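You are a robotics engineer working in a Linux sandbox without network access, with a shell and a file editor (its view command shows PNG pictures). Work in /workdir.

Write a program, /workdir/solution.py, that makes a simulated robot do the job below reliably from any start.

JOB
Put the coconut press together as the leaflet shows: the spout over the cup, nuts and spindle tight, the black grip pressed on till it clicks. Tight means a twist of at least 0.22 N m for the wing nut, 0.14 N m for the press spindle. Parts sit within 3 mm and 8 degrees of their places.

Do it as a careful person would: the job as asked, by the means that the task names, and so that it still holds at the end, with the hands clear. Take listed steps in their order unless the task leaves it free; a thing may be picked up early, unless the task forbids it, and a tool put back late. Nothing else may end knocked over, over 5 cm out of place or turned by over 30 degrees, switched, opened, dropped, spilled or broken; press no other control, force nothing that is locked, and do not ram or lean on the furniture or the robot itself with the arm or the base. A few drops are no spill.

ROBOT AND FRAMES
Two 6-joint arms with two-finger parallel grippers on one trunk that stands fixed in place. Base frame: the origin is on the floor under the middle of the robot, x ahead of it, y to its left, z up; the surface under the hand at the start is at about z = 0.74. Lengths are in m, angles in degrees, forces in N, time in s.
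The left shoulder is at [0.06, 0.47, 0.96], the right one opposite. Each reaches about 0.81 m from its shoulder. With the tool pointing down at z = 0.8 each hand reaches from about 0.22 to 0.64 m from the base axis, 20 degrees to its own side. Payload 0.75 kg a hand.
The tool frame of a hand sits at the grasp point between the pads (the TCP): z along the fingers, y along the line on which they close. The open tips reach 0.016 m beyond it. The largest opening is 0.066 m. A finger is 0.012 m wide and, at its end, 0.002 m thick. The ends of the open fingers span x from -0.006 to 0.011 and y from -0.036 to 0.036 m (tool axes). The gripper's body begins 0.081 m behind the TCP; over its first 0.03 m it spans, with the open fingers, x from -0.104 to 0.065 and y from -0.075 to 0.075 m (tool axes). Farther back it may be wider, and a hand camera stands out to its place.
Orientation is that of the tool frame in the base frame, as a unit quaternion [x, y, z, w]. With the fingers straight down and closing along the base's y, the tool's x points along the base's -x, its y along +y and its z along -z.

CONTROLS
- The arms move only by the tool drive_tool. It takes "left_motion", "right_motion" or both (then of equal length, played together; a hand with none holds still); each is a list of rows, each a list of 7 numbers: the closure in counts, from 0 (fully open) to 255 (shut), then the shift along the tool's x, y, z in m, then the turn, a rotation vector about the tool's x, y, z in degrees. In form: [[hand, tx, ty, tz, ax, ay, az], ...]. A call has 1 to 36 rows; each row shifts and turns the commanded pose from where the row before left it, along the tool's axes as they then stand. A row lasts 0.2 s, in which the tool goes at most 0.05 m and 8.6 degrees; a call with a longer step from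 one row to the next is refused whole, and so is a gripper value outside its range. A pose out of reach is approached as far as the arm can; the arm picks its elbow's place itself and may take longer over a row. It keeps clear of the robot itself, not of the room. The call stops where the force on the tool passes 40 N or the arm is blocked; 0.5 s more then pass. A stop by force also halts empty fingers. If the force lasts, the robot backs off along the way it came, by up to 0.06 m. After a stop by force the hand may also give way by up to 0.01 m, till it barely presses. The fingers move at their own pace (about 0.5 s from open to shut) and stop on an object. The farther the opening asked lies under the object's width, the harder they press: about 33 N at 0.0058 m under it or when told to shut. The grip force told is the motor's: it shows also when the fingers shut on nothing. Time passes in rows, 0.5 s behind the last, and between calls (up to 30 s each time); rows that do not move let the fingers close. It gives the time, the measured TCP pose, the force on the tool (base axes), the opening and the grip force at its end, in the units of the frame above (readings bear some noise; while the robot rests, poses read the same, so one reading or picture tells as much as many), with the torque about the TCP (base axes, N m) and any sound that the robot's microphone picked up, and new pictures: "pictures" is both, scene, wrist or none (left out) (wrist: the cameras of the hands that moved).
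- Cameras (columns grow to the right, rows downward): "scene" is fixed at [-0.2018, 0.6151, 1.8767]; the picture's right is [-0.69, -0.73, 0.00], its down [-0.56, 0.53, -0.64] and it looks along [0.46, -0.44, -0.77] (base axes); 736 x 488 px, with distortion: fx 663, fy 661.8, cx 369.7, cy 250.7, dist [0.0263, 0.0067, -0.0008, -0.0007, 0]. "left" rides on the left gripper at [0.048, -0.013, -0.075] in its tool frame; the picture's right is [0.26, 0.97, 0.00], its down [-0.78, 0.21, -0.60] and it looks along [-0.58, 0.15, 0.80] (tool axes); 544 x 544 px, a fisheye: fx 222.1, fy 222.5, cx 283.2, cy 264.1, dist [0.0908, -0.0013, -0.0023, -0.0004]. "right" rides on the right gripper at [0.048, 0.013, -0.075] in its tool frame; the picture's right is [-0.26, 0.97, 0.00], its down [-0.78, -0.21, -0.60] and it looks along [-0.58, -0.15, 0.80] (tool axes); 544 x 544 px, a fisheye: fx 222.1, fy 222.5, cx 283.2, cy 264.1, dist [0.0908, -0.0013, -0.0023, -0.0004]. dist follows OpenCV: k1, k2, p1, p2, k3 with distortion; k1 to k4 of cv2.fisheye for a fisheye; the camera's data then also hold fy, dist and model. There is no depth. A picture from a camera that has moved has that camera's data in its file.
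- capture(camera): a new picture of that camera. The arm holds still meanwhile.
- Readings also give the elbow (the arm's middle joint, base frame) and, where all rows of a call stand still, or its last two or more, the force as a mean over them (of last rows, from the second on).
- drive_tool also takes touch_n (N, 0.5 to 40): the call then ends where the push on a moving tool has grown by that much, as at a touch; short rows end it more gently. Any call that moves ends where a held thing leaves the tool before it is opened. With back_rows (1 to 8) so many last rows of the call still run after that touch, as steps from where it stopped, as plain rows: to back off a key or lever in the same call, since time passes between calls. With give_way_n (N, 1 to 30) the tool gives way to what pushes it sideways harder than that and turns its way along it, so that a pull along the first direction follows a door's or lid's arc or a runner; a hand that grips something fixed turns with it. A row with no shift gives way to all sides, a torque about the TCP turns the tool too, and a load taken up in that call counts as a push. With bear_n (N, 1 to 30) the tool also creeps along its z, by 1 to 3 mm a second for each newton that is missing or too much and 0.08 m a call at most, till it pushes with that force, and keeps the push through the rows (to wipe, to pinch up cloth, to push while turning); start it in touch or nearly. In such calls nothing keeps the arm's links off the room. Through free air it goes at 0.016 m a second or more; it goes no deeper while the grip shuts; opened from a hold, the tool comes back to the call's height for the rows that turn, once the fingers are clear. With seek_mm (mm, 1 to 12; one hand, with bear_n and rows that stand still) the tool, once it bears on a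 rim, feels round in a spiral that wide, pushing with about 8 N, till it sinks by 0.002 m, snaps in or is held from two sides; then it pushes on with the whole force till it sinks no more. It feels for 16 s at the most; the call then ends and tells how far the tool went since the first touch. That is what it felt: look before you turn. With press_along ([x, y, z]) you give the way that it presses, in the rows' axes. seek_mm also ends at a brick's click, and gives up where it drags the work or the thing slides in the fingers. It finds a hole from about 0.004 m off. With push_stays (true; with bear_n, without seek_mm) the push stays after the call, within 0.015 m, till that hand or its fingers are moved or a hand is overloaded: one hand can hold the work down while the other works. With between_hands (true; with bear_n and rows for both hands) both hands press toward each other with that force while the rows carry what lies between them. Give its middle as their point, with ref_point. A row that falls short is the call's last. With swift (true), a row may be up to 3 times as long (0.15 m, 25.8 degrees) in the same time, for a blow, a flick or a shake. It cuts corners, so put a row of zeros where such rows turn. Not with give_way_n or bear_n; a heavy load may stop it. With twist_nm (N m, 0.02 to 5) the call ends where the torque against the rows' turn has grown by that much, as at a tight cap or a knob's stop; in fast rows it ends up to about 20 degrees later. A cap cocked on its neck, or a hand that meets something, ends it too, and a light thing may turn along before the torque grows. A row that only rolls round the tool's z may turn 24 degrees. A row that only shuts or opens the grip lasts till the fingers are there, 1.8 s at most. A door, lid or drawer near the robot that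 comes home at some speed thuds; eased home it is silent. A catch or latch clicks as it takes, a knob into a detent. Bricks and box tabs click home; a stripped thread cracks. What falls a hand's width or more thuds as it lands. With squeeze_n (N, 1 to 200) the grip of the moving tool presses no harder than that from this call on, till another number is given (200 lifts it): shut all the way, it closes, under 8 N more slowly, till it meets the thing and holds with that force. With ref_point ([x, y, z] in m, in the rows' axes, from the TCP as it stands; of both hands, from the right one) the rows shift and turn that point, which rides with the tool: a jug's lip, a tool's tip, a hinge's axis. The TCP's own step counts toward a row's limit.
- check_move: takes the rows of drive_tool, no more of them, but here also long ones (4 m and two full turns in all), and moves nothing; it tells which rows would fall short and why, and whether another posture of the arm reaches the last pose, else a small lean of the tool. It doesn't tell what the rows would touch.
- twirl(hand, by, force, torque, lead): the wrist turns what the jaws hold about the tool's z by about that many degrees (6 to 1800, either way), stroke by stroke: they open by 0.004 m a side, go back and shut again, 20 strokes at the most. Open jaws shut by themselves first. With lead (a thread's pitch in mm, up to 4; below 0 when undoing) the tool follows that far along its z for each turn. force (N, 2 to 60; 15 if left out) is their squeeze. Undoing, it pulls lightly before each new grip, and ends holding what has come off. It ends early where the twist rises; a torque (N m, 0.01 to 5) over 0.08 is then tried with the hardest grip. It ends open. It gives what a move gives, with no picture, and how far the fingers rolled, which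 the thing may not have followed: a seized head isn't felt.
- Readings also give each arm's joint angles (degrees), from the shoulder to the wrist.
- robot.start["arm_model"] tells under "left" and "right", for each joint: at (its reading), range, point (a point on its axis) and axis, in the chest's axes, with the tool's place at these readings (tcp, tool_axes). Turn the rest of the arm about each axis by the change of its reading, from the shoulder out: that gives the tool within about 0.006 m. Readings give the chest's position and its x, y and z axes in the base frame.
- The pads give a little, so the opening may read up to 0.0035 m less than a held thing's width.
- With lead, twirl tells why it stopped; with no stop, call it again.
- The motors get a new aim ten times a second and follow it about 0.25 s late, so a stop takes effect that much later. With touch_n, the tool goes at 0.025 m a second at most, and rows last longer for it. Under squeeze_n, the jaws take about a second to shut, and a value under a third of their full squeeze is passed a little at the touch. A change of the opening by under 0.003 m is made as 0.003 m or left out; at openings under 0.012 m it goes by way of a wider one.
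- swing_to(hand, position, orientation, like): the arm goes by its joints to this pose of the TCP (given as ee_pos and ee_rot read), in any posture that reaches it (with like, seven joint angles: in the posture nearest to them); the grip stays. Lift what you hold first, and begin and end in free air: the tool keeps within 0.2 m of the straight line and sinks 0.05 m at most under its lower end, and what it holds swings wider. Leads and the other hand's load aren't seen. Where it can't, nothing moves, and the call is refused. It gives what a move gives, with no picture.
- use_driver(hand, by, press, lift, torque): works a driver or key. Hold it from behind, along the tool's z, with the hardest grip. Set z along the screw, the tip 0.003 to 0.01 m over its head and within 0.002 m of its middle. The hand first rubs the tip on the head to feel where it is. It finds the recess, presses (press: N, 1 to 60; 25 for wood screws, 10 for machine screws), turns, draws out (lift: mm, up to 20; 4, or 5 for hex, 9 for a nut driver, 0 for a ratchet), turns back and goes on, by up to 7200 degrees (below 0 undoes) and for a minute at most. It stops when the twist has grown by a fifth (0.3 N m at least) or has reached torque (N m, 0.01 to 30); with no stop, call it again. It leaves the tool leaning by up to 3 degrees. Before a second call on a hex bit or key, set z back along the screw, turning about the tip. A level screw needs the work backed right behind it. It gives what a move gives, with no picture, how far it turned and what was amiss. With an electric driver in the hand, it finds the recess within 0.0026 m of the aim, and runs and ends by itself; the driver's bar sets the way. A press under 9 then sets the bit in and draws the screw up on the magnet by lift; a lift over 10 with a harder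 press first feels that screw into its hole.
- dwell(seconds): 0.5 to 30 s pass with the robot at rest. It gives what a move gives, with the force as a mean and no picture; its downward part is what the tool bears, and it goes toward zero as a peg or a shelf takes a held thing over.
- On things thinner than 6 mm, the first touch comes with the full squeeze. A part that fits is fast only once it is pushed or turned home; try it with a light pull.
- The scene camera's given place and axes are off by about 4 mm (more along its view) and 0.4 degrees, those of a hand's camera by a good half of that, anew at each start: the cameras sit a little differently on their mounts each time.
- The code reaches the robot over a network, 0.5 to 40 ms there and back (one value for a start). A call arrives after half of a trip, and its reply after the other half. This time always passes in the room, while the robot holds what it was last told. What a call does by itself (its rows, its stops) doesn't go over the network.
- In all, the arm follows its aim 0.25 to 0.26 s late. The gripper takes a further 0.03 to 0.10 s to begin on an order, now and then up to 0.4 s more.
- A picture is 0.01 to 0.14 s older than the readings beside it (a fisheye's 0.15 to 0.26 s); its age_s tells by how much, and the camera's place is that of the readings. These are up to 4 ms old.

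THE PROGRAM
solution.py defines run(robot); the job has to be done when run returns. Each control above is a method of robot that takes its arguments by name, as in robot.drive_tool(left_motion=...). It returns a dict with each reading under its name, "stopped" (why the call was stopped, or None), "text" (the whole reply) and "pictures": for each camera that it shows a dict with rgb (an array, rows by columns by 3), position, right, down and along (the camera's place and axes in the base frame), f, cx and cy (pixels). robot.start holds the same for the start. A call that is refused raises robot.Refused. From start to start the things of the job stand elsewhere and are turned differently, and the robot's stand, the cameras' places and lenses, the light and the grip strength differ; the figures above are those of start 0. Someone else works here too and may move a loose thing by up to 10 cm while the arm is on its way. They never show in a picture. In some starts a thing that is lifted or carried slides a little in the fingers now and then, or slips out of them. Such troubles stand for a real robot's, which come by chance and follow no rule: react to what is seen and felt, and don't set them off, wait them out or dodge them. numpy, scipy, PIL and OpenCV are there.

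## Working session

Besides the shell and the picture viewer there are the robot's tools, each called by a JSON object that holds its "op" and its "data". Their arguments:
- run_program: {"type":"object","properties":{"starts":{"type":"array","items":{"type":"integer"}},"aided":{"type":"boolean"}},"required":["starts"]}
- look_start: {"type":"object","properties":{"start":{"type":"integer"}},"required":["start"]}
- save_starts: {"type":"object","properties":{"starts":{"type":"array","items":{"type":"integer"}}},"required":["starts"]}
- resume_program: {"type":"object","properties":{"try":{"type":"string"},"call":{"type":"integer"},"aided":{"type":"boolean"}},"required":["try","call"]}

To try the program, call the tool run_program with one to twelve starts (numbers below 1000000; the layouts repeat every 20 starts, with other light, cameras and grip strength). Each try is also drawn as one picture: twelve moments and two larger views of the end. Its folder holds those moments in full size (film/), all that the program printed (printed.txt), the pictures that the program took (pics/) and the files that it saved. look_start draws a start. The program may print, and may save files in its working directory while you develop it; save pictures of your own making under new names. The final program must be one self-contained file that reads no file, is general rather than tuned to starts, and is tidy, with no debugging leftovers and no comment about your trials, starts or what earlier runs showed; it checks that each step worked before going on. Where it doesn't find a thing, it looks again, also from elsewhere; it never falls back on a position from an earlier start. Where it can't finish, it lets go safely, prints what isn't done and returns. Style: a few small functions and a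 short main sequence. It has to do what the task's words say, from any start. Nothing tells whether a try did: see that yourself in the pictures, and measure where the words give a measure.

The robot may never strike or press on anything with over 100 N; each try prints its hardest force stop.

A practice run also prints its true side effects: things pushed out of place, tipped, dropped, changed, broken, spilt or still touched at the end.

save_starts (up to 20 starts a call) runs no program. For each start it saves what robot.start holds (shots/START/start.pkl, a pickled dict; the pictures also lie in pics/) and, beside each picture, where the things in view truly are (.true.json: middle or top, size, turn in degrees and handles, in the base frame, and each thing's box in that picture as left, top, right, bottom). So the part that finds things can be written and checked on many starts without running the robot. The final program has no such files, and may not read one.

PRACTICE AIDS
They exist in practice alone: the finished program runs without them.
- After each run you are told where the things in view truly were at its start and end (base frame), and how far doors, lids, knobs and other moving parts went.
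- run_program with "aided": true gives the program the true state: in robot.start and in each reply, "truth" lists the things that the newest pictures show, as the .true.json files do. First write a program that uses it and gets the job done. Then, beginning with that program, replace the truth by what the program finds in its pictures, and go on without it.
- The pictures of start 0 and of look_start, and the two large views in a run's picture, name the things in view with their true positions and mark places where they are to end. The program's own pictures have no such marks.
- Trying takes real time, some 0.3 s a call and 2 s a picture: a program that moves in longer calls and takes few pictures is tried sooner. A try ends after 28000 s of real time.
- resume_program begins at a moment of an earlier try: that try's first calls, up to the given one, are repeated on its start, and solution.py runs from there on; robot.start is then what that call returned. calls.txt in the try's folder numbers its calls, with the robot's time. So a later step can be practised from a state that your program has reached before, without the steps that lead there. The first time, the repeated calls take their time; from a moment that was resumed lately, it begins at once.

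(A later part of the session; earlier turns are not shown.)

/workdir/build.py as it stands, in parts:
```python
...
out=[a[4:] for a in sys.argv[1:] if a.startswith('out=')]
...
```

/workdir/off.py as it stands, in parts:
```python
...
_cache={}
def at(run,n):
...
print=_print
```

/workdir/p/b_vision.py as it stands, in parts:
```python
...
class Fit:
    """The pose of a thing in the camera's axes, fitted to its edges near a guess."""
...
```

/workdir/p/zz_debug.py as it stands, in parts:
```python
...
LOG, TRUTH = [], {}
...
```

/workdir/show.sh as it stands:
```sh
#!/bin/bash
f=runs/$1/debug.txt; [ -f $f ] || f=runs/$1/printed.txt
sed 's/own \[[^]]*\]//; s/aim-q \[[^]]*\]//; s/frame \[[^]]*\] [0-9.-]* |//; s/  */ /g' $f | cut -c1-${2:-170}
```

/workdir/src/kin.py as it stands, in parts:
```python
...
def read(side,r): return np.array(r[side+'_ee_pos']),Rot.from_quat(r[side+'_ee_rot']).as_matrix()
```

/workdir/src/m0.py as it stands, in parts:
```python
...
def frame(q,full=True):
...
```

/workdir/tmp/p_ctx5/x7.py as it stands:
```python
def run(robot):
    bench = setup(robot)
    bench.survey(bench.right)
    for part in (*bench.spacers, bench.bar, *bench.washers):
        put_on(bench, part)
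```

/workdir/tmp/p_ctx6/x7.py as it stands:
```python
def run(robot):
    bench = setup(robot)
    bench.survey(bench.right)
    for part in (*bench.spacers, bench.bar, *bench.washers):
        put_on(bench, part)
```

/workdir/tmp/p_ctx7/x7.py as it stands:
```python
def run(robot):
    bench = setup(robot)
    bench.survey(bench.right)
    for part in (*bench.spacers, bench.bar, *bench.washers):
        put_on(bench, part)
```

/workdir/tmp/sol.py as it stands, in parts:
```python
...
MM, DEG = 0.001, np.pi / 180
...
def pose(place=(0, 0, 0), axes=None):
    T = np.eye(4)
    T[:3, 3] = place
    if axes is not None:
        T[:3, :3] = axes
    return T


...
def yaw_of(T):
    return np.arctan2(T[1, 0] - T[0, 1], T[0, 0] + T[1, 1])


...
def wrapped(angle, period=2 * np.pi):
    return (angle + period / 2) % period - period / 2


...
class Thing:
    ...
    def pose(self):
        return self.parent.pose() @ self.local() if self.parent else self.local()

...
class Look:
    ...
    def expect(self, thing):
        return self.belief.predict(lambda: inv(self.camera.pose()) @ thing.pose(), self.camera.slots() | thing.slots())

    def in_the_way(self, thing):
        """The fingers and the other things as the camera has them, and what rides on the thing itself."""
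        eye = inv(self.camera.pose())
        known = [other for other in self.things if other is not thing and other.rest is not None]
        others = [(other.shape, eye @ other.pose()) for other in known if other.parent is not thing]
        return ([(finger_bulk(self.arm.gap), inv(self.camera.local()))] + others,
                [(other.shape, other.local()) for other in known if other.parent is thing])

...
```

{"op": "run_program", "data": {"starts": [32,33,34,35,36,37], "aided": true}}

```text
start 32: the program ran to its end; ended at 1785 s after 960 calls; force stops 0; side effects: none; picture: runs/028_start32/film.png
truly, at the start (base frame, m): press frame middle [0.436, -0.092, 0.842], turned 14.0 degrees; milk cup middle [0.34, 0.172, 0.764], turned -85.0 degrees; milk strainer middle [0.34, 0.288, 0.755], turned -85.0 degrees; drip pan middle [0.507, 0.303, 0.757], turned -85.0 degrees; press basket middle [0.545, 0.182, 0.778], turned -85.0 degrees; plunger middle [0.443, 0.178, 0.762], turned -85.0 degrees; post spacer middle [0.502, -0.312, 0.763], turned -90.0 degrees; post spacer middle [0.502, -0.367, 0.763], turned -90.0 degrees; cross bar middle [0.577, -0.397, 0.75], turned -90.0 degrees; thick washer middle [0.432, -0.313, 0.757], turned -90.0 degrees; thick washer middle [0.432, -0.368, 0.757], turned -90.0 degrees; wing nut middle [0.357, -0.318, 0.754], turned -90.0 degrees; wing nut middle [0.357, -0.39, 0.754], turned -90.0 degrees; press spindle middle [0.503, -0.457, 0.776], turned -90.0 degrees; star grip middle [0.408, -0.468, 0.757], turned -90.0 degrees; fittings tray middle [0.467, -0.398, 0.755], turned -90.0 degrees
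truly, at the end (base frame, m): press frame middle [0.323, -0.047, 0.842], turned 173.0 degrees; milk cup middle [0.33, 0.006, 0.773], turned -137.0 degrees; milk strainer middle [0.33, 0.005, 0.792], turned -63.0 degrees; drip pan middle [0.32, -0.065, 0.819], turned 173.0 degrees; press basket middle [0.319, -0.078, 0.85], turned -80.0 degrees; plunger middle [0.318, -0.079, 0.882], turned 102.0 degrees; post spacer middle [0.394, -0.087, 0.895], turned -157.0 degrees; post spacer middle [0.245, -0.067, 0.895], turned -113.0 degrees; cross bar middle [0.319, -0.077, 0.922], turned 172.0 degrees; thick washer middle [0.244, -0.067, 0.931], turned -127.0 degrees; thick washer middle [0.393, -0.086, 0.931], turned -158.0 degrees; wing nut middle [0.245, -0.068, 0.944], turned -49.0 degrees; wing nut middle [0.393, -0.087, 0.944], turned -80.0 degrees; press spindle middle [0.319, -0.077, 0.934], turned -37.0 degrees; star grip middle [0.319, -0.077, 0.968], turned -37.0 degrees; fittings tray middle [0.464, -0.399, 0.755], turned -90.0 degrees
The press is put together.
calls 960 cpu 87

start 33: the program ran to its end; ended at 1725 s after 912 calls; force stops 0; side effects: none; picture: runs/028_start33/film.png
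truly, at the start (base frame, m): press frame middle [0.499, -0.081, 0.842], turned 62.0 degrees; milk cup middle [0.349, 0.184, 0.764], turned -83.0 degrees; milk strainer middle [0.345, 0.299, 0.755], turned -83.0 degrees; drip pan middle [0.51, 0.323, 0.757], turned -83.0 degrees; press basket middle [0.554, 0.203, 0.778], turned -83.0 degrees; plunger middle [0.452, 0.194, 0.762], turned -83.0 degrees; post spacer middle [0.49, -0.317, 0.763], turned -88.0 degrees; post spacer middle [0.492, -0.372, 0.763], turned -88.0 degrees; cross bar middle [0.568, -0.399, 0.75], turned -88.0 degrees; thick washer middle [0.42, -0.32, 0.757], turned -88.0 degrees; thick washer middle [0.422, -0.375, 0.757], turned -88.0 degrees; wing nut middle [0.345, -0.328, 0.754], turned -88.0 degrees; wing nut middle [0.348, -0.4, 0.754], turned -88.0 degrees; press spindle middle [0.496, -0.462, 0.776], turned -88.0 degrees; star grip middle [0.401, -0.476, 0.757], turned -88.0 degrees; fittings tray middle [0.458, -0.404, 0.755], turned -88.0 degrees
truly, at the end (base frame, m): press frame middle [0.369, -0.021, 0.842], turned 146.0 degrees; milk cup middle [0.398, 0.022, 0.773], turned -26.0 degrees; milk strainer middle [0.399, 0.023, 0.792], turned -176.0 degrees; drip pan middle [0.358, -0.035, 0.819], turned 148.0 degrees; press basket middle [0.351, -0.045, 0.85], turned 156.0 degrees; plunger middle [0.351, -0.045, 0.882], turned 33.0 degrees; post spacer middle [0.414, -0.088, 0.895], turned -107.0 degrees; post spacer middle [0.29, -0.005, 0.895], turned 43.0 degrees; cross bar middle [0.353, -0.046, 0.922], turned -34.0 degrees; thick washer middle [0.414, -0.088, 0.931], turned -2.0 degrees; wing nut middle [0.414, -0.088, 0.944], turned -74.0 degrees; fittings tray middle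 [0.456, -0.404, 0.755], turned -88.0 degrees; basket tray middle [0.445, 0.262, 0.748], turned -83.0 degrees
The press is put together.
calls 912 cpu 85

start 34: the program ran to its end; ended at 1735 s after 908 calls; force stops 0; side effects: none; picture: runs/028_start34/film.png
truly, at the start (base frame, m): press frame middle [0.463, -0.008, 0.842], turned 163.0 degrees; milk cup middle [0.318, 0.22, 0.764], turned -92.0 degrees; milk strainer middle [0.332, 0.334, 0.755], turned -92.0 degrees; drip pan middle [0.499, 0.33, 0.757], turned -92.0 degrees; press basket middle [0.523, 0.205, 0.778], turned -92.0 degrees; plunger middle [0.421, 0.213, 0.762], turned -92.0 degrees; post spacer middle [0.504, -0.211, 0.763], turned -92.0 degrees; post spacer middle [0.502, -0.266, 0.763], turned -92.0 degrees; cross bar middle [0.576, -0.298, 0.75], turned -92.0 degrees; thick washer middle [0.434, -0.209, 0.757], turned -92.0 degrees; thick washer middle [0.432, -0.264, 0.757], turned -92.0 degrees; wing nut middle [0.359, -0.212, 0.754], turned -92.0 degrees; wing nut middle [0.357, -0.284, 0.754], turned -92.0 degrees; press spindle middle [0.5, -0.356, 0.776], turned -92.0 degrees; star grip middle [0.404, -0.363, 0.757], turned -92.0 degrees; fittings tray middle [0.467, -0.295, 0.755], turned -92.0 degrees
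truly, at the end (base frame, m): press frame middle [0.35, -0.022, 0.842], turned 154.0 degrees; milk cup middle [0.374, 0.025, 0.773], turned -164.0 degrees; milk strainer middle [0.374, 0.026, 0.792], turned -88.0 degrees; drip pan middle [0.342, -0.038, 0.819], turned 156.0 degrees; press basket middle [0.337, -0.049, 0.85], turned 138.0 degrees; plunger middle [0.337, -0.05, 0.882], turned 34.0 degrees; post spacer middle [0.405, -0.081, 0.895], turned -88.0 degrees; post spacer middle [0.27, -0.016, 0.895], turned -73.0 degrees; cross bar middle [0.337, -0.048, 0.922], turned 154.0 degrees; thick washer middle [0.27, -0.016, 0.931], turned 18.0 degrees; thick washer middle [0.405, -0.081, 0.931], turned -178.0 degrees; wing nut middle [0.27, -0.016, 0.944], turned -52.0 degrees; wing nut middle [0.405, -0.081, 0.944], turned -75.0 degrees; press spindle middle [0.337, -0.048, 0.934], turned -39.0 degrees; star grip middle [0.337, -0.048, 0.968], turned -26.0 degrees; fittings tray middle [0.465, -0.296, 0.755], turned -92.0 degrees
Starting over: the plunger is no longer where it was
The press is put together.
calls 908 cpu 86

start 35: the program ran to its end; ended at 1886 s after 1004 calls; force stops 0; side effects: none; picture: runs/028_start35/film.png
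truly, at the start (base frame, m): press frame middle [0.489, -0.09, 0.842], turned 21.0 degrees; milk cup middle [0.344, 0.203, 0.764], turned -94.0 degrees; milk strainer middle [0.362, 0.317, 0.755], turned -94.0 degrees; drip pan middle [0.528, 0.308, 0.757], turned -94.0 degrees; press basket middle [0.548, 0.182, 0.778], turned -94.0 degrees; plunger middle [0.447, 0.193, 0.762], turned -94.0 degrees; post spacer middle [0.497, -0.295, 0.763], turned -94.0 degrees; post spacer middle [0.493, -0.35, 0.763], turned -94.0 degrees; cross bar middle [0.566, -0.385, 0.75], turned -94.0 degrees; thick washer middle [0.427, -0.291, 0.757], turned -94.0 degrees; thick washer middle [0.423, -0.346, 0.757], turned -94.0 degrees; wing nut middle [0.352, -0.291, 0.754], turned -94.0 degrees; wing nut middle [0.347, -0.363, 0.754], turned -94.0 degrees; press spindle middle [0.487, -0.44, 0.776], turned -94.0 degrees; star grip middle [0.392, -0.444, 0.757], turned -94.0 degrees; fittings tray middle [0.456, -0.378, 0.755], turned -94.0 degrees
truly, at the end (base frame, m): press frame middle [0.363, -0.022, 0.842], turned 151.0 degrees; milk cup middle [0.389, 0.024, 0.773], turned -32.0 degrees; milk strainer middle [0.389, 0.023, 0.792], turned 178.0 degrees; drip pan middle [0.354, -0.036, 0.819], turned 154.0 degrees; press basket middle [0.348, -0.048, 0.85], turned 144.0 degrees; plunger middle [0.349, -0.048, 0.882], turned 28.0 degrees; post spacer middle [0.414, -0.086, 0.895], turned -63.0 degrees; post spacer middle [0.284, -0.012, 0.895], turned -33.0 degrees; cross bar middle [0.348, -0.048, 0.922], turned 151.0 degrees; thick washer middle [0.283, -0.013, 0.931], turned 27.0 degrees; thick washer middle [0.413, -0.085, 0.931], turned -168.0 degrees; wing nut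 middle [0.283, -0.012, 0.944], turned -57.0 degrees; wing nut middle [0.414, -0.085, 0.944], turned -80.0 degrees; press spindle middle [0.348, -0.048, 0.934], turned -33.0 degrees; star grip middle [0.348, -0.048, 0.968], turned -29.0 degrees; fittings tray middle [0.455, -0.378, 0.755], turned -94.0 degrees
Starting over: the left hand cannot reach [0.41 0.1  0.93]
The press is put together.
calls 1004 cpu 89

start 36: the program ran to its end; ended at 1903 s after 1041 calls; force stops 0; side effects: none; picture: runs/028_start36/film.png
truly, at the start (base frame, m): press frame middle [0.426, 0.015, 0.842], turned 48.0 degrees; milk cup middle [0.32, 0.274, 0.764], turned -88.0 degrees; milk strainer middle [0.326, 0.389, 0.755], turned -88.0 degrees; drip pan middle [0.493, 0.396, 0.757], turned -88.0 degrees; press basket middle [0.525, 0.273, 0.778], turned -88.0 degrees; plunger middle [0.423, 0.274, 0.762], turned -88.0 degrees; post spacer middle [0.495, -0.195, 0.763], turned -90.0 degrees; post spacer middle [0.495, -0.25, 0.763], turned -90.0 degrees; cross bar middle [0.57, -0.28, 0.75], turned -90.0 degrees; thick washer middle [0.425, -0.195, 0.757], turned -90.0 degrees; thick washer middle [0.425, -0.25, 0.757], turned -90.0 degrees; wing nut middle [0.35, -0.2, 0.754], turned -90.0 degrees; wing nut middle [0.35, -0.272, 0.754], turned -90.0 degrees; press spindle middle [0.495, -0.34, 0.776], turned -90.0 degrees; star grip middle [0.4, -0.35, 0.757], turned -90.0 degrees; fittings tray middle [0.46, -0.28, 0.755], turned -90.0 degrees
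truly, at the end (base frame, m): press frame middle [0.344, 0.01, 0.842], turned 149.0 degrees; milk cup middle [0.372, 0.055, 0.773], turned -45.0 degrees; milk strainer middle [0.372, 0.055, 0.792], turned -106.0 degrees; drip pan middle [0.337, -0.006, 0.819], turned 144.0 degrees; press basket middle [0.329, -0.017, 0.85], turned -108.0 degrees; plunger middle [0.33, -0.018, 0.882], turned 90.0 degrees; post spacer middle [0.392, -0.055, 0.895], turned 43.0 degrees; post spacer middle [0.265, 0.023, 0.895], turned 162.0 degrees; cross bar middle [0.329, -0.016, 0.922], turned -32.0 degrees; thick washer middle [0.265, 0.024, 0.931], turned 13.0 degrees; thick washer middle [0.392, -0.056, 0.931], turned 178.0 degrees; wing nut middle [0.265, 0.023, 0.944], turned -42.0 degrees; wing nut middle [0.392, -0.055, 0.944], turned -60.0 degrees; press spindle middle [0.329, -0.016, 0.934], turned -47.0 degrees; star grip middle [0.329, -0.016, 0.968], turned 103.0 degrees; basket tray middle [0.423, 0.342, 0.748], turned -88.0 degrees
Starting over: the plunger is no longer where it was
The press is put together.
calls 1041 cpu 90

start 37: the program ran to its end; ended at 1761 s after 933 calls; force stops 0; side effects: none; picture: runs/028_start37/film.png
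truly, at the start (base frame, m): press frame middle [0.5, 0.028, 0.842], turned -169.0 degrees; milk cup middle [0.328, 0.253, 0.764], turned -89.0 degrees; milk strainer middle [0.336, 0.369, 0.755], turned -89.0 degrees; drip pan middle [0.503, 0.375, 0.757], turned -89.0 degrees; press basket middle [0.533, 0.251, 0.778], turned -89.0 degrees; plunger middle [0.431, 0.253, 0.762], turned -89.0 degrees; post spacer middle [0.5, -0.21, 0.763], turned -96.0 degrees; post spacer middle [0.495, -0.265, 0.763], turned -96.0 degrees; cross bar middle [0.566, -0.303, 0.75], turned -96.0 degrees; thick washer middle [0.431, -0.203, 0.757], turned -96.0 degrees; thick washer middle [0.425, -0.258, 0.757], turned -96.0 degrees; wing nut middle [0.355, -0.201, 0.754], turned -96.0 degrees; wing nut middle [0.348, -0.273, 0.754], turned -96.0 degrees; press spindle middle [0.486, -0.355, 0.776], turned -96.0 degrees; star grip middle [0.39, -0.355, 0.757], turned -96.0 degrees; fittings tray middle [0.457, -0.292, 0.755], turned -96.0 degrees
truly, at the end (base frame, m): press frame middle [0.333, -0.033, 0.842], turned -179.0 degrees; milk strainer middle [0.333, 0.021, 0.792], turned -76.0 degrees; drip pan middle [0.334, -0.05, 0.819], turned -179.0 degrees; press basket middle [0.335, -0.063, 0.85], turned -92.0 degrees; plunger middle [0.335, -0.064, 0.882], turned 31.0 degrees; post spacer middle [0.409, -0.062, 0.895], turned -140.0 degrees; post spacer middle [0.258, -0.064, 0.895], turned -52.0 degrees; cross bar middle [0.333, -0.062, 0.922], turned -180.0 degrees; thick washer middle [0.258, -0.063, 0.931], turned -126.0 degrees; thick washer middle [0.409, -0.062, 0.931], turned 43.0 degrees; wing nut middle [0.258, -0.064, 0.944], turned -55.0 degrees; wing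 nut middle [0.408, -0.062, 0.944], turned -69.0 degrees; press spindle middle [0.333, -0.062, 0.934], turned -65.0 degrees; star grip middle [0.333, -0.062, 0.968], turned -44.0 degrees; basket tray middle [0.432, 0.321, 0.748], turned -89.0 degrees; fittings tray middle [0.455, -0.292, 0.755], turned -96.0 degrees
The press is put together.
calls 933 cpu 87
```

View /workdir/runs/028_start33/film.png

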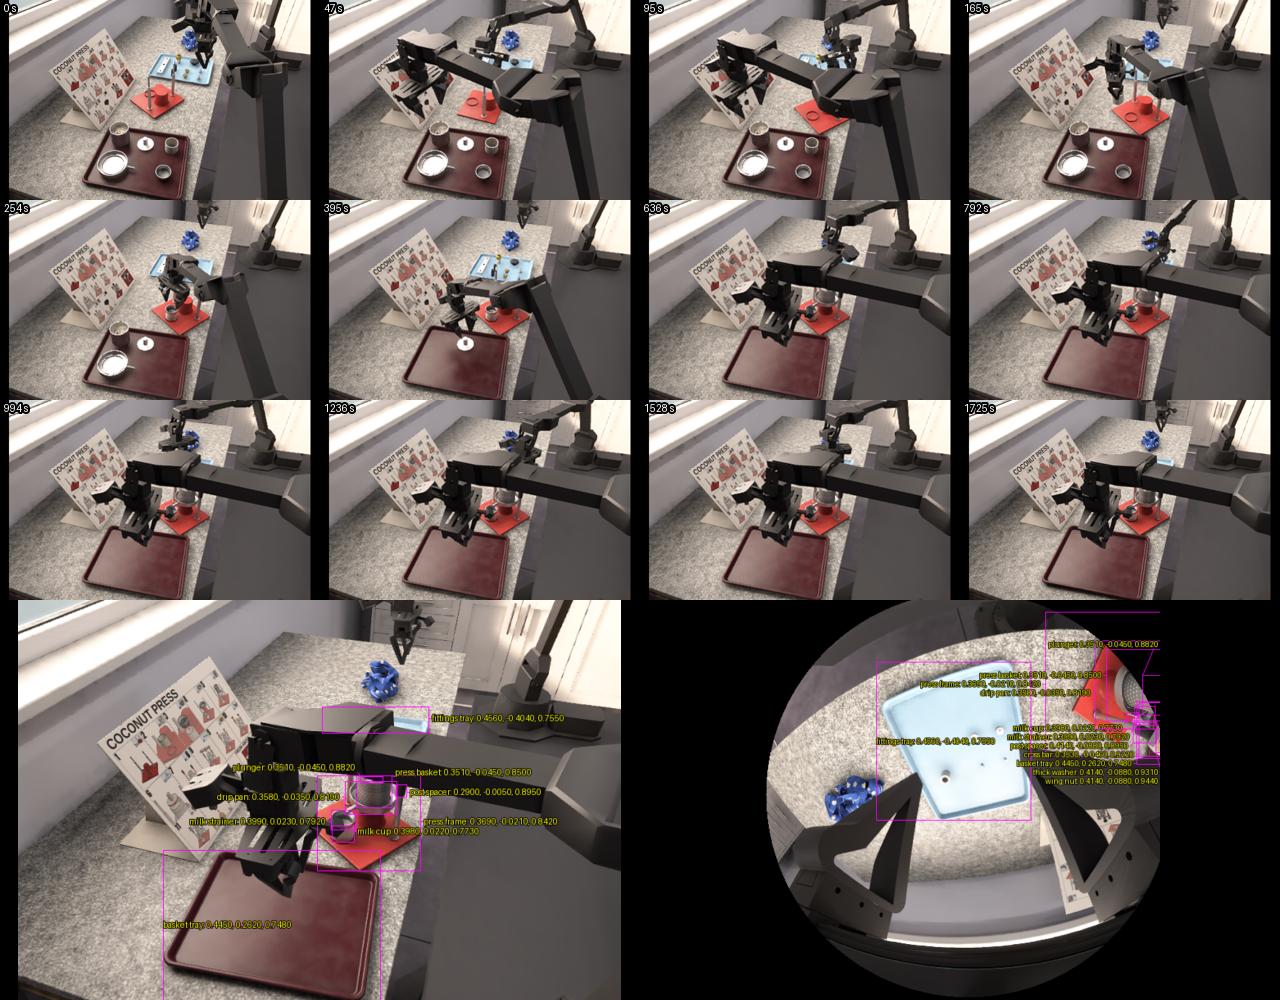

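```bash
cd /workdir; grep -E "JUMP|RETRY|Starting over|EDGE|drive_tool: " runs/028_*/debug.txt | grep -v "twist\|torque" | cut -c1-190; grep -h "left at" runs/028_*/debug.txt | cut -c1-130
```

```text
runs/028_start32/debug.txt:EDGE 0.2300000000000001 0.4188732 0.29000000000000015
runs/028_start32/debug.txt:   #949 drive_tool: None heard: snap
runs/028_start33/debug.txt:EDGE 0.2240000000000001 0.43153328 0.2660000000000001
runs/028_start33/debug.txt:   #901 drive_tool: None heard: snap
runs/028_start34/debug.txt:EDGE 0.2260000000000001 0.16261855 0.28200000000000014
runs/028_start34/debug.txt:Starting over: the plunger is no longer where it was
runs/028_start34/debug.txt:   #362 drive_tool: stopped in row 6 (right hand): the force on the tool changed by as much as was asked; the commanded pose now lies on the row's line, as far alo
runs/028_start34/debug.txt:   #896 drive_tool: None heard: snap
runs/028_start35/debug.txt:EDGE 0.2260000000000001 0.35308027 0.27000000000000013
runs/028_start35/debug.txt:Starting over: the left hand cannot reach [0.41 0.1  0.93]
runs/028_start35/debug.txt:   #993 drive_tool: None heard: snap
runs/028_start36/debug.txt:EDGE 0.2300000000000001 0.13596746 0.28200000000000014
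runs/028_start36/debug.txt:Starting over: the plunger is no longer where it was
runs/028_start36/debug.txt:   JUMP spacer 0.40 -> 0.58 [-0.15 -0.05 -5.06  0.23 -0.18 -0.01]
runs/028_start36/debug.txt:   RETRY insert
runs/028_start36/debug.txt:   #1028 drive_tool: None heard: snap
runs/028_start37/debug.txt:EDGE 0.2340000000000001 0.45894775 0.28200000000000014
runs/028_start37/debug.txt:   #377 drive_tool: stopped in row 5 (right hand): the force on the tool changed by as much as was asked; the commanded pose now lies on the row's line, as far alo
runs/028_start37/debug.txt:   JUMP washer 0.64 -> 0.74 [ 0.95  0.83 -1.16  3.27 -7.62 -0.04]
runs/028_start37/debug.txt:   #922 drive_tool: None heard: snap
   left at [ 0.46 -0.03 -0.75] tilt 0.2 ('TRUE', [0.331, 0.005, 0.773], -138.0, 0, [0.752, 0.794])
   left at [-0.3  -0.43 -0.54] tilt 0.1 ('TRUE', [0.33, 0.005, 0.792], -63.0, 0, [0.78, 0.804])
   left at [-0.21  0.32 -0.27] tilt 0.3 ('TRUE', [0.32, -0.065, 0.819], 173.0, 0, [0.805, 0.833])
   left at [ 0.04 -0.43  0.9 ] tilt 0.2 ('TRUE', [0.319, -0.078, 0.85], -80.0, 0, [0.815, 0.885])
   left at [ 0.01 -1.32  0.79] tilt 0.9 ('TRUE', [0.318, -0.079, 0.882], 102.0, 0, [0.863, 0.901])
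   left at [-0.25  0.21  0.45] tilt 0.2 ('TRUE', [0.394, -0.087, 0.895], -157.0, 0, [0.875, 0.915])
   left at [-0.54 -0.04  0.19] tilt 0.4 ('TRUE', [0.244, -0.068, 0.895], -113.0, 0, [0.875, 0.915])
   left at [-0.38 -0.25 -0.85] tilt 0.4 ('TRUE', [0.319, -0.077, 0.922], 172.0, 0, [0.915, 0.929])
   left at [-0.36  0.36 -0.22] tilt 1.3 ('TRUE', [0.393, -0.087, 0.931], -157.0, 0, [0.929, 0.933])
   left at [-0.28  0.28 -1.02] tilt 1.0 ('TRUE', [0.244, -0.067, 0.931], -127.0, 0, [0.929, 0.933])
   left at [-0.08 -0.26 -0.88] tilt 0.2 ('TRUE', [0.394, -0.087, 0.944], -80.0, 0, [0.933, 0.955])
   left at [-0.   -0.27 -0.87] tilt 0.1 ('TRUE', [0.245, -0.068, 0.944], -49.0, 0, [0.933, 0.955])
   left at [-0.02 -0.13  0.1 ] tilt 0.5 ('TRUE', [0.319, -0.077, 0.934], -37.0, 0, [0.904, 0.964])
   left at [ 0.02 -0.14  0.71] tilt 0.4 ('TRUE', [0.319, -0.077, 0.968], -37.0, 0, [0.953, 0.982])
   left at [-0.    0.45 -0.86] tilt 0.3 ('TRUE', [0.398, 0.023, 0.773], -26.0, 0, [0.752, 0.794])
   left at [0.25 0.21 0.05] tilt 0.6 ('TRUE', [0.398, 0.023, 0.792], -176.0, 0, [0.78, 0.804])
   left at [-0.34  0.54 -0.74] tilt 0.2 ('TRUE', [0.358, -0.035, 0.819], 148.0, 0, [0.805, 0.833])
   left at [-0.06 -0.48  0.58] tilt 0.5 ('TRUE', [0.352, -0.046, 0.85], 156.0, 0, [0.815, 0.885])
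   left at [-0.36  0.57  0.91] tilt 1.1 ('TRUE', [0.351, -0.045, 0.882], 33.0, 0, [0.863, 0.901])
   left at [-0.02 -0.35 -0.13] tilt 0.1 ('TRUE', [0.414, -0.088, 0.895], -107.0, 0, [0.875, 0.915])
   left at [-0.44 -0.39  0.35] tilt 0.6 ('TRUE', [0.289, -0.005, 0.895], 43.0, 0, [0.875, 0.915])
   left at [ 0.67 -0.66 -0.44] tilt 0.3 ('TRUE', [0.353, -0.047, 0.922], -34.0, 0, [0.915, 0.929])
   left at [-0.38 -0.83  0.01] tilt 1.6 ('TRUE', [0.414, -0.088, 0.931], -2.0, 0, [0.929, 0.933])
   left at [ 0.08 -0.09  0.01] tilt 1.1 ('TRUE', [0.289, -0.005, 0.931], 28.0, 0, [0.929, 0.933])
   left at [ 0.   -0.19 -0.06] tilt 0.1 ('TRUE', [0.415, -0.088, 0.944], -75.0, 0, [0.933, 0.955])
   left at [-0.11 -0.54  0.26] tilt 0.2 ('TRUE', [0.29, -0.004, 0.944], -58.0, 0, [0.933, 0.955])
   left at [ 0.18 -0.24 -0.07] tilt 0.3 ('TRUE', [0.353, -0.046, 0.934], -24.0, 0, [0.904, 0.964])
   left at [-0.27  0.34 -0.44] tilt 1.1 ('TRUE', [0.353, -0.046, 0.968], -33.0, 0, [0.953, 0.982])
   left at [ 0.42 -0.64 -0.64] tilt 0.2 ('TRUE', [0.373, 0.026, 0.773], -164.0, 0, [0.752, 0.794])
   left at [ 0.13  0.33 -0.44] tilt 0.1 ('TRUE', [0.374, 0.026, 0.792], -88.0, 0, [0.78, 0.804])
   left at [-0.67  0.08 -0.64] tilt 0.2 ('TRUE', [0.342, -0.037, 0.819], 156.0, 0, [0.805, 0.833])
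   left at [ 0.03 -0.42  0.46] tilt 0.3 ('TRUE', [0.337, -0.049, 0.85], 138.0, 0, [0.815, 0.885])
   left at [ 0.25 -0.65  0.71] tilt 0.8 ('TRUE', [0.337, -0.05, 0.882], 34.0, 0, [0.863, 0.901])
   left at [-0.02  0.31  1.03] tilt 1.3 ('TRUE', [0.405, -0.08, 0.895], -87.0, 0, [0.875, 0.915])
   left at [-0.04 -0.02  0.49] tilt 0.7 ('TRUE', [0.27, -0.016, 0.895], -73.0, 0, [0.875, 0.915])
   left at [-0.46  1.07 -0.49] tilt 0.2 ('TRUE', [0.337, -0.047, 0.922], 155.0, 0, [0.915, 0.929])
   left at [-0.05  0.43 -1.25] tilt 0.8 ('TRUE', [0.405, -0.08, 0.931], -178.0, 0, [0.929, 0.933])
   left at [ 0.77 -0.04  0.94] tilt 0.8 ('TRUE', [0.27, -0.016, 0.931], 18.0, 0, [0.929, 0.933])
   left at [ 0.06 -0.12 -0.96] tilt 0.1 ('TRUE', [0.405, -0.081, 0.944], -75.0, 0, [0.933, 0.955])
   left at [-0.19 -0.22 -0.26] tilt 0.2 ('TRUE', [0.27, -0.016, 0.944], -52.0, 0, [0.933, 0.955])
   left at [ 0.11 -0.35  0.85] tilt 0.4 ('TRUE', [0.337, -0.048, 0.934], -39.0, 0, [0.904, 0.964])
   left at [0.47 0.76 0.12] tilt 0.5 ('TRUE', [0.337, -0.048, 0.968], -26.0, 0, [0.953, 0.982])
   left at [-0.17 -0.05 -0.57] tilt 0.5 ('TRUE', [0.39, 0.024, 0.773], -33.0, 0, [0.752, 0.794])
   left at [ 0.66 -0.14 -0.58] tilt 0.3 ('TRUE', [0.39, 0.023, 0.792], 177.0, 0, [0.78, 0.804])
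   left at [-0.24  0.64 -0.15] tilt 0.2 ('TRUE', [0.356, -0.036, 0.819], 150.0, 0, [0.805, 0.833])
   left at [-0.58  0.65 -0.4 ] tilt 0.4 ('TRUE', [0.354, -0.036, 0.819], 154.0, 0, [0.805, 0.833])
   left at [0.6  1.24 0.82] tilt 0.4 ('TRUE', [0.349, -0.047, 0.85], 144.0, 0, [0.815, 0.885])
   left at [ 0.59 -0.4   1.21] tilt 0.9 ('TRUE', [0.35, -0.047, 0.882], 28.0, 0, [0.863, 0.901])
   left at [-0.07 -0.58  0.53] tilt 1.1 ('TRUE', [0.415, -0.086, 0.895], -63.0, 0, [0.875, 0.915])
   left at [-0.1  -0.16  0.17] tilt 0.8 ('TRUE', [0.284, -0.012, 0.895], -33.0, 0, [0.875, 0.915])
   left at [-0.3   0.79 -0.93] tilt 0.5 ('TRUE', [0.349, -0.048, 0.922], 150.0, 0, [0.915, 0.929])
   left at [-0.82  0.58 -0.17] tilt 0.7 ('TRUE', [0.414, -0.085, 0.931], -168.0, 0, [0.929, 0.933])
   left at [-0.34 -1.46  1.48] tilt 0.1 ('TRUE', [0.284, -0.012, 0.931], 27.0, 0, [0.929, 0.933])
   left at [ 0.03  0.03 -1.34] tilt 0.2 ('TRUE', [0.415, -0.085, 0.944], -81.0, 0, [0.933, 0.955])
   left at [-0.12 -0.04 -0.69] tilt 0.2 ('TRUE', [0.283, -0.012, 0.944], -57.0, 0, [0.933, 0.955])
   left at [ 0.06 -0.56  1.08] tilt 0.5 ('TRUE', [0.348, -0.048, 0.934], -33.0, 0, [0.904, 0.964])
   left at [0.32 0.68 0.35] tilt 0.3 ('TRUE', [0.348, -0.048, 0.968], -29.0, 0, [0.953, 0.982])
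   left at [-0.34  0.38 -0.82] tilt 0.4 ('TRUE', [0.371, 0.055, 0.773], -46.0, 0, [0.752, 0.794])
   left at [ 0.22 -0.24 -0.58] tilt 0.2 ('TRUE', [0.372, 0.055, 0.792], -106.0, 0, [0.78, 0.804])
   left at [ 0.16 -0.61  0.22] tilt 0.3 ('TRUE', [0.337, -0.006, 0.819], 144.0, 0, [0.805, 0.833])
   left at [0.02 0.36 1.27] tilt 1.0 ('TRUE', [0.33, -0.017, 0.85], -108.0, 0, [0.815, 0.885])
   left at [ 0.47 -0.84  0.23] tilt 0.5 ('TRUE', [0.33, -0.018, 0.882], 90.0, 0, [0.863, 0.901])
   left at [-0.14 -0.24 -0.42] tilt 0.6 ('TRUE', [0.393, -0.055, 0.895], 43.0, 0, [0.875, 0.915])
   left at [-0.17 -0.32 -0.99] tilt 0.5 ('TRUE', [0.265, 0.023, 0.895], 162.0, 0, [0.875, 0.915])
   left at [ 0.84 -0.2  -0.43] tilt 0.2 ('TRUE', [0.329, -0.016, 0.922], -32.0, 0, [0.915, 0.929])
   left at [-0.48 -0.17 -0.1 ] tilt 1.0 ('TRUE', [0.392, -0.056, 0.931], 178.0, 0, [0.929, 0.933])
   left at [ 0.39 -0.24  0.02] tilt 1.3 ('TRUE', [0.265, 0.023, 0.931], 13.0, 0, [0.929, 0.933])
   left at [-0.15 -0.36  0.12] tilt 0.1 ('TRUE', [0.393, -0.055, 0.944], -60.0, 0, [0.933, 0.955])
   left at [-0.   -0.24 -0.61] tilt 0.2 ('TRUE', [0.265, 0.023, 0.944], -43.0, 0, [0.933, 0.955])
   left at [-0.17 -0.22  0.13] tilt 0.2 ('TRUE', [0.329, -0.016, 0.934], -47.0, 0, [0.904, 0.964])
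   left at [0.09 0.06 0.37] tilt 0.9 ('TRUE', [0.329, -0.016, 0.968], 103.0, 0, [0.953, 0.982])
   left at [-0.14  0.89 -0.87] tilt 0.4 ('TRUE', [0.332, 0.021, 0.773], -133.0, 0, [0.752, 0.794])
   left at [-0.11 -0.08  0.04] tilt 0.2 ('TRUE', [0.333, 0.021, 0.792], -76.0, 0, [0.78, 0.804])
   left at [ 0.78  0.09 -0.25] tilt 0.2 ('TRUE', [0.334, -0.05, 0.819], -178.0, 0, [0.805, 0.833])
   left at [0.5  0.38 0.98] tilt 0.5 ('TRUE', [0.335, -0.063, 0.85], -92.0, 0, [0.815, 0.885])
   left at [-0.4  -0.47  0.43] tilt 0.9 ('TRUE', [0.335, -0.064, 0.882], 31.0, 0, [0.863, 0.901])
   left at [0.04 0.07 1.23] tilt 0.3 ('TRUE', [0.409, -0.062, 0.895], -140.0, 0, [0.875, 0.915])
   left at [-0.39 -0.02 -1.87] tilt 0.5 ('TRUE', [0.258, -0.064, 0.895], -52.0, 0, [0.875, 0.915])
   left at [-0.89  0.48 -0.52] tilt 0.4 ('TRUE', [0.333, -0.062, 0.922], -179.0, 0, [0.915, 0.929])
   left at [-1.31  0.09 -1.21] tilt 9.2 ('TRUE', [0.409, -0.062, 0.931], 43.0, 0, [0.929, 0.933])
   left at [-0.49 -0.41 -1.  ] tilt 0.3 ('TRUE', [0.258, -0.064, 0.931], -126.0, 0, [0.929, 0.933])
   left at [ 0.03 -0.31 -0.7 ] tilt 0.1 ('TRUE', [0.409, -0.062, 0.944], -69.0, 0, [0.933, 0.955])
   left at [ 0.05 -0.08 -1.13] tilt 0.2 ('TRUE', [0.258, -0.064, 0.944], -56.0, 0, [0.933, 0.955])
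   left at [ 0.03 -0.4   0.53] tilt 0.3 ('TRUE', [0.333, -0.062, 0.934], -65.0, 0, [0.904, 0.964])
   left at [-0.02  0.25  0.34] tilt 0.7 ('TRUE', [0.333, -0.062, 0.968], -44.0, 0, [0.953, 0.982])
```

```bash
cd /workdir; ./show.sh 028_start35 200 | awk '/PART drip pan/,/PART basket/' | grep -v "sink\|spot" | head -70; ./show.sh 028_start36 200 | awk '/PART drip pan/,/PART basket/' | grep -v "sink\|spot"
```

```text
PART drip pan
 grip cost 5.2 lean 10 [-23.83 54.77 57.04 14.36 68.24 73.66] [-69.37 57.47 39.4 9.54 72.4 145.59]
 #192 sees drip pan True 0.65/0.78 moved [ 0.73 0.94 -0.01] | err [ 6.8 2.8 -0. ] tilt 0.0 true 0
 #194 sees drip pan True 0.61/0.73 moved [-0.2 -0.03 -0.14] | err [ 6.6 2.8 -0.2] tilt 0.0 true 0
#199 shut: tcp [584.15 299.01 776.96] gap 2.2 F [ 2.6 -1.5 5.3] T [-0.01 0.13 0.01] miss [-0.03 0.6 0.4 ] [ 0.16 0.34 -0.07]
 #201 sees drip pan True 0.63/0.73 moved [ 0.27 -1.93 -0.99] | err [5.8 3.5 1. ] tilt 0.4 true 0
 #204 sees drip pan True 0.55/0.72 moved [ 0.12 -0.2 -0.52] | err [-10.6 -10.8 2.6] tilt 2.3 true 2
 #204 sees frame True 0.67/0.81 moved [ 0.43 -0.12 0.02] | err [-4.3 0.4 0.4] tilt 0.0 true 0
CHECKPOINT drip pan brought 205 t=350
 #206 sees drip pan True 0.53/0.72 moved [-0.01 -0.08 0.04] | err [ -9.8 -11. 1.7] tilt 0.8 true 1
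 #206 sees frame True 0.85/0.21 moved [ 0.21 -0.62 -0.04] | err [-4.1 -0.2 0.4] tilt 0.0 true 0
 #208 sees drip pan True 0.52/0.72 moved [-0.01 0.03 -0.06] | err [-10.5 -11.6 0.5] tilt 0.1 true 0
 #208 sees frame True 0.83/0.23 moved [ 0. -0.23 0.02] | err [-4.1 -0.4 0.4] tilt 0.0 true 0
 hover [ 0.4 0.3 10.11] tilt 0.2
 #223 sees drip pan True 0.53/0.72 moved [ 0.3 -0.06 0.88] | err [-10.7 -11.2 1.9] tilt 0.3 true 1
 #223 sees frame True 0.83/0.23 moved [ 0.02 -0.17 -0.03] | err [-4.1 -0.6 0.4] tilt 0.0 true 0
 down to 0.0: [-0.07 0.64 0.55] tilt 0.4 ('TRUE', [0.356, -0.037, 0.82], 150.0, 1, [0.804, 0.835])
 #226 sees frame True 0.86/0.23 moved [0.26 0.17 0.2 ] | err [-3.8 -0.4 0.6] tilt 0.0 true 0
 #226 sees drip pan True 0.54/0.80 moved [-0.25 0.66 -0.15] | err [-10.6 -12. 0.4] tilt 0.2 true 0
 left at [-0.24 0.64 -0.15] tilt 0.2 ('TRUE', [0.356, -0.036, 0.819], 150.0, 0, [0.805, 0.833])
Starting over: the left hand cannot reach [0.41 0.1 0.93]
 #232 sees frame True 0.68/0.67 moved [-0.03 0. -0.03] | err [-3.9 -0.3 0.3] tilt 0.1 true 0
 grip cost 10.7 lean 10 [-57.45 50.98 51.98 -4.84 79.55 -59.66] [-57.46 51.25 51.47 -4.85 79.86 -59.63]
 #236 sees drip pan True 0.75/0.78 moved [-0.88 0.22 -0.08] | err [-11.7 -11.6 0.2] tilt 0.1 true 0
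 #238 sees drip pan True 0.71/0.74 moved [-0.01 0.15 -0.07] | err [-11.7 -11.5 0.2] tilt 0.1 true 0
#247 shut: tcp [350.74 2.79 838.3 ] gap 1.8 F [-1.1 1.5 0.4] T [ 0.01 -0.08 0. ] miss [ 1.64 -0.63 -0.57] [ 0.28 -0.1 -0.24]
 #249 sees drip pan True 0.69/0.69 moved [-0.78 -0.53 0.26] | err [-11.3 -10.1 1.6] tilt 1.2 true 1
 #253 sees drip pan True 0.74/0.69 moved [ 0.01 0.06 -0.29] | err [-10.9 -10.6 0.6] tilt 0.4 true 0
 #253 sees frame True 0.76/0.33 moved [-0.64 -0.05 -0.17] | err [-4.7 -0.4 0.1] tilt 0.1 true 0
CHECKPOINT drip pan brought 254 t=433
 #255 sees drip pan True 0.71/0.69 moved [-0. 0.01 -0.02] | err [-10.8 -11.3 0.4] tilt 0.3 true 0
 #255 sees frame True 0.83/0.33 moved [-0.22 0.12 0.02] | err [-4.9 -0.3 0.1] tilt 0.1 true 0
 #257 sees drip pan True 0.71/0.69 moved [-0. 0.02 0.04] | err [-10.5 -11.4 1.4] tilt 0.7 true 1
 #257 sees frame True 0.83/0.32 moved [-0.17 -0.06 0.13] | err [-5.1 -0.3 0.2] tilt 0.1 true 0
 hover [-0.47 -0.23 10.01] tilt 0.2
 #266 sees drip pan True 0.72/0.69 moved [ 0.01 -0.12 0.32] | err [-10.3 -11.7 -0. ] tilt 0.5 true 1
 #266 sees frame True 0.80/0.32 moved [-0.01 -0.02 -0.21] | err [-5.1 -0.3 0. ] tilt 0.1 true 0
 down to 0.0: [-0.63 0.79 -0.06] tilt 0.5 ('TRUE', [0.354, -0.036, 0.819], 154.0, 1, [0.805, 0.834])
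 #269 sees frame True 0.79/0.35 moved [0.08 0.25 0.23] | err [-5. -0.1 0.3] tilt 0.1 true 0
 #269 sees drip pan True 0.69/0.75 moved [-0.59 0.67 -0.41] | err [-10.2 -11.6 -0.1] tilt 0.4 true 0
 left at [-0.58 0.65 -0.4 ] tilt 0.4 ('TRUE', [0.354, -0.036, 0.819], 154.0, 0, [0.805, 0.833])
CHECKPOINT drip pan 270 t=456
PART basket
PART drip pan
 grip cost 3.9 lean 10 [-11.54 46.67 72.72 9.25 66.47 68.11] [-66.36 49.21 55.1 5.62 70.81 138.09]
 #162 sees drip pan True 0.72/0.81 moved [-0.24 1.66 0. ] | err [24. -7.5 0. ] tilt 0.0 true 0
 #164 sees drip pan True 0.71/0.73 moved [-0.14 -0.11 -0.1 ] | err [23.9 -7.6 -0.1] tilt 0.0 true 0
#171 shut: tcp [568.53 388.02 776.58] gap 2.4 F [-3. 1. 2.] T [ 0.04 0. -0.04] miss [ 0.54 -0.42 -0.03] [-0.04 -0.24 -0.08]
 #173 sees drip pan True 0.67/0.76 moved [ 0.32 2.98 -0.3 ] | err [23.9 -8.8 0.6] tilt 1.0 true 1
 #176 sees drip pan True 0.63/0.76 moved [ 0.13 -0.14 0.04] | err [ -0.2 -19.1 1.9] tilt 1.0 true 1
 #176 sees frame True 0.61/0.57 moved [ 1.29 -0.08 0.12] | err [ 3.5 -6.9 0.5] tilt 0.0 true 0
CHECKPOINT drip pan brought 177 t=300
 #178 sees drip pan True 0.56/0.76 moved [-0.07 -0. 0.13] | err [ -4.5 -16.9 1.2] tilt 0.5 true 1
 #178 sees frame True 0.87/0.17 moved [-0.12 -0.03 -0.17] | err [ 3.4 -7. 0.3] tilt 0.0 true 0
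 #180 sees drip pan True 0.55/0.76 moved [-0.34 0.04 0.52] | err [ -5.7 -17.1 1.5] tilt 0.9 true 0
 #180 sees frame True 0.88/0.16 moved [ 0.09 0.17 -0.01] | err [ 3.4 -6.8 0.3] tilt 0.0 true 0
 hover [-0.07 0.41 9.29] tilt 0.2
 #195 sees drip pan True 0.56/0.76 moved [0.03 0.22 2.16] | err [ -5.2 -17.1 5.2] tilt 0.5 true 3
 #195 sees frame True 0.84/0.21 moved [-0.02 -0.39 0.2 ] | err [ 3.4 -7.2 0.5] tilt 0.0 true 0
 down to 0.0: [-0.44 -0.62 2.69] tilt 0.5 ('TRUE', [0.336, -0.006, 0.821], 144.0, 3, [0.803, 0.838])
 #198 sees frame True 0.83/0.28 moved [-0.24 0.29 -0.04] | err [ 3.2 -6.9 0.5] tilt 0.0 true 0
 #198 sees drip pan True 0.59/0.76 moved [ 0.17 -0.62 0.22] | err [ -5.8 -16.8 0.7] tilt 0.3 true 0
 left at [ 0.16 -0.61 0.22] tilt 0.3 ('TRUE', [0.337, -0.006, 0.819], 144.0, 0, [0.805, 0.833])
CHECKPOINT drip pan 199 t=333
PART basket
```

```bash
cd /workdir; cat > tmp/pan1.py <<'E'
from off import *
import off,glob,os
for d in sorted(glob.glob('runs/02[68]_*')):
    run=os.path.basename(d)
    txt=open(d+'/debug.txt').read().split('PART drip pan')[1].split('PART basket')[0]
    ns=sorted({int(l.split()[0][1:]) for l in txt.splitlines() if 'sees drip pan' in l})
    off._cache.clear(); out=[]
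    for n in ns:
        b,look=at(run,n)
        t=[t for t in TRUTH['now'] if 'drip' in t['name']][0]; f=[t for t in TRUTH['now'] if 'frame' in t['name']]
        pan=b.pan; e0=wrapped(yaw_of(pan.pose())-t['yaw']*DEG)/DEG
        guess,slope,cov=look.expect(pan)
        F=Fit(look.view,pan.shape,guess,cov+np.diag(np.r_[1e-3,1e-3,1e-3,.02,.02,.1]**2),*look.in_the_way(pan))
        e1=wrapped(yaw_of(look.camera.pose()@F.T)-t['yaw']*DEG)/DEG
        ef=wrapped(yaw_of(b.frame.pose())-f[0]['yaw']*DEG)/DEG if f else np.nan
        out.append('%s%d %.1f/%.1f~%.1f(f%.1f)'%('H' if pan.parent is b.left else 'F' if pan.parent else 'T',n,e0,e1,np.sqrt(F.cov[5,5])/DEG,ef))
    print(run,*out,flush=True)
E
timeout 400 python3 tmp/pan1.py
```

```text
026_start27 T197 -1.0/-0.1~0.2(f-0.0) T199 -0.1/-0.1~0.2(f-0.0) H209 -3.8/-0.6~0.2(f0.0) H212 -2.8/-3.8~0.2(f0.0) H214 -2.9/-3.1~0.2(f-0.1) H216 -2.9/-2.8~0.2(f0.0) H232 -3.5/-3.4~0.2(f0.1) F235 -3.9/-0.5~0.2(f0.1)
026_start28 T205 -1.4/-1.3~0.2(f-0.3) T207 -1.3/-1.3~0.1(f-0.3) H212 -1.1/-0.4~0.1(f-0.3) H215 -0.1/1.0~0.2(f-0.3) H217 -0.7/0.5~0.2(f-0.6) H219 -0.4/0.9~0.1(f-0.3) H223 -0.5/0.9~0.1(f-0.3) F226 -0.4/0.5~0.1(f-0.4)
026_start29 T252 -4.6/-0.5~0.2(f0.4) T254 -0.6/1.6~0.1(f0.4) H261 -1.3/-0.6~0.2(f0.4) H264 -0.5/-0.5~0.2(f0.4) H266 -0.1/-0.3~0.2(f0.3) H268 -0.6/-0.6~0.2(f0.4) H275 -0.6/-0.4~0.2(f0.4) F278 -0.7/1.8~0.1(f0.3)
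026_start30 T131 -0.8/-1.0~0.2(f0.8) T133 -1.0/-1.2~0.1(f0.8) H139 1.6/-1.1~0.2(f0.8) H142 -1.7/1.5~0.2(f0.8) H144 -2.0/1.3~0.2(f0.8) H146 -1.7/1.4~0.2(f0.8) H164 -1.6/1.5~0.2(f0.7) F167 -2.3/-2.8~0.2(f0.7)
026_start31 T126 0.1/-1.7~0.2(f0.3) T128 -1.6/-1.9~0.2(f0.3) H135 1.0/-2.0~0.2(f0.4) H138 -2.5/-2.1~0.2(f0.4) H140 -2.1/1.2~0.2(f0.3) H142 -2.5/-2.4~0.2(f0.4) H159 -1.5/1.8~0.2(f0.4) F162 -1.5/-1.7~0.2(f0.5)
028_start32 T208 -1.4/-3.5~0.2(f0.6) T210 -3.5/-0.0~0.1(f0.6) H217 -0.8/1.0~0.2(f0.6) H220 -0.2/0.8~0.2(f0.6) H222 -0.6/0.7~0.2(f0.5) H224 -0.2/1.2~0.2(f0.6) H230 -0.5/0.9~0.2(f0.6) F233 -0.4/0.4~0.1(f0.6)
028_start33 T158 1.3/-1.6~0.2(f0.2) T160 -1.5/-1.8~0.2(f0.1) H171 0.2/-2.8~0.2(f0.2) H175 -2.9/0.8~0.2(f0.2) H177 -2.1/1.3~0.2(f0.2) H179 -2.6/0.5~0.2(f0.2) H185 -2.2/1.1~0.2(f0.2) F188 -1.8/-2.4~0.2(f0.2)
028_start34 T136 -1.7/-2.4~0.2(f-1.2) T138 -2.4/-2.7~0.1(f-1.2) H144 0.1/-2.4~0.2(f-1.2) H147 -2.9/-0.2~0.1(f-1.2) H149 -2.3/0.3~0.1(f-1.1) H151 -2.3/0.3~0.2(f-1.2) H156 -2.5/0.3~0.2(f-1.2) F159 -2.2/-2.4~0.2(f-1.2)
028_start35 T192 -0.2/0.5~0.2(f0.9) T194 0.5/0.6~0.2(f0.9) H201 -2.5/0.7~0.2(f0.9) H204 -1.5/-0.4~0.2(f0.9) H206 -0.1/2.6~0.2(f0.7) H208 0.0/3.6~0.3(f0.9) H223 0.7/2.6~0.2(f0.8) F226 0.8/2.4~0.2(f0.8) F236 0.9/-4.3~0.3(f0.8) F238 -4.1/-5.0~0.3(f0.8) H249 -2.9/-2.9~6.1(f0.8) H253 -3.0/-3.0~6.1(f0.8) H255 -3.5/-3.5~6.1(f0.9) H257 -3.2/-3.2~6.1(f0.9) H266 -3.3/-3.3~6.1(f0.9) F269 -3.2/-1.7~0.3(f0.8)
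028_start36 T162 -2.4/-1.7~0.2(f-1.5) T164 -1.7/-1.4~0.2(f-1.5) H173 2.8/-0.7~0.2(f-1.5) H176 3.8/1.6~0.2(f-1.5) H178 3.1/1.1~0.2(f-1.6) H180 2.4/-1.0~0.2(f-1.6) H195 3.5/3.5~0.2(f-1.6) F198 3.4/-0.2~0.2(f-1.6)
028_start37 T147 -1.6/-0.7~0.1(f-0.7) T149 -0.7/-0.9~0.1(f-0.7) H157 -2.1/1.4~0.2(f-0.7) H160 -1.3/-1.3~0.2(f-0.7) H162 -1.2/-1.2~0.2(f-1.0) H164 -0.8/-0.8~0.2(f-0.8) H170 -1.5/-0.5~0.2(f-0.9) F173 -1.8/-0.6~0.1(f-0.8)
```

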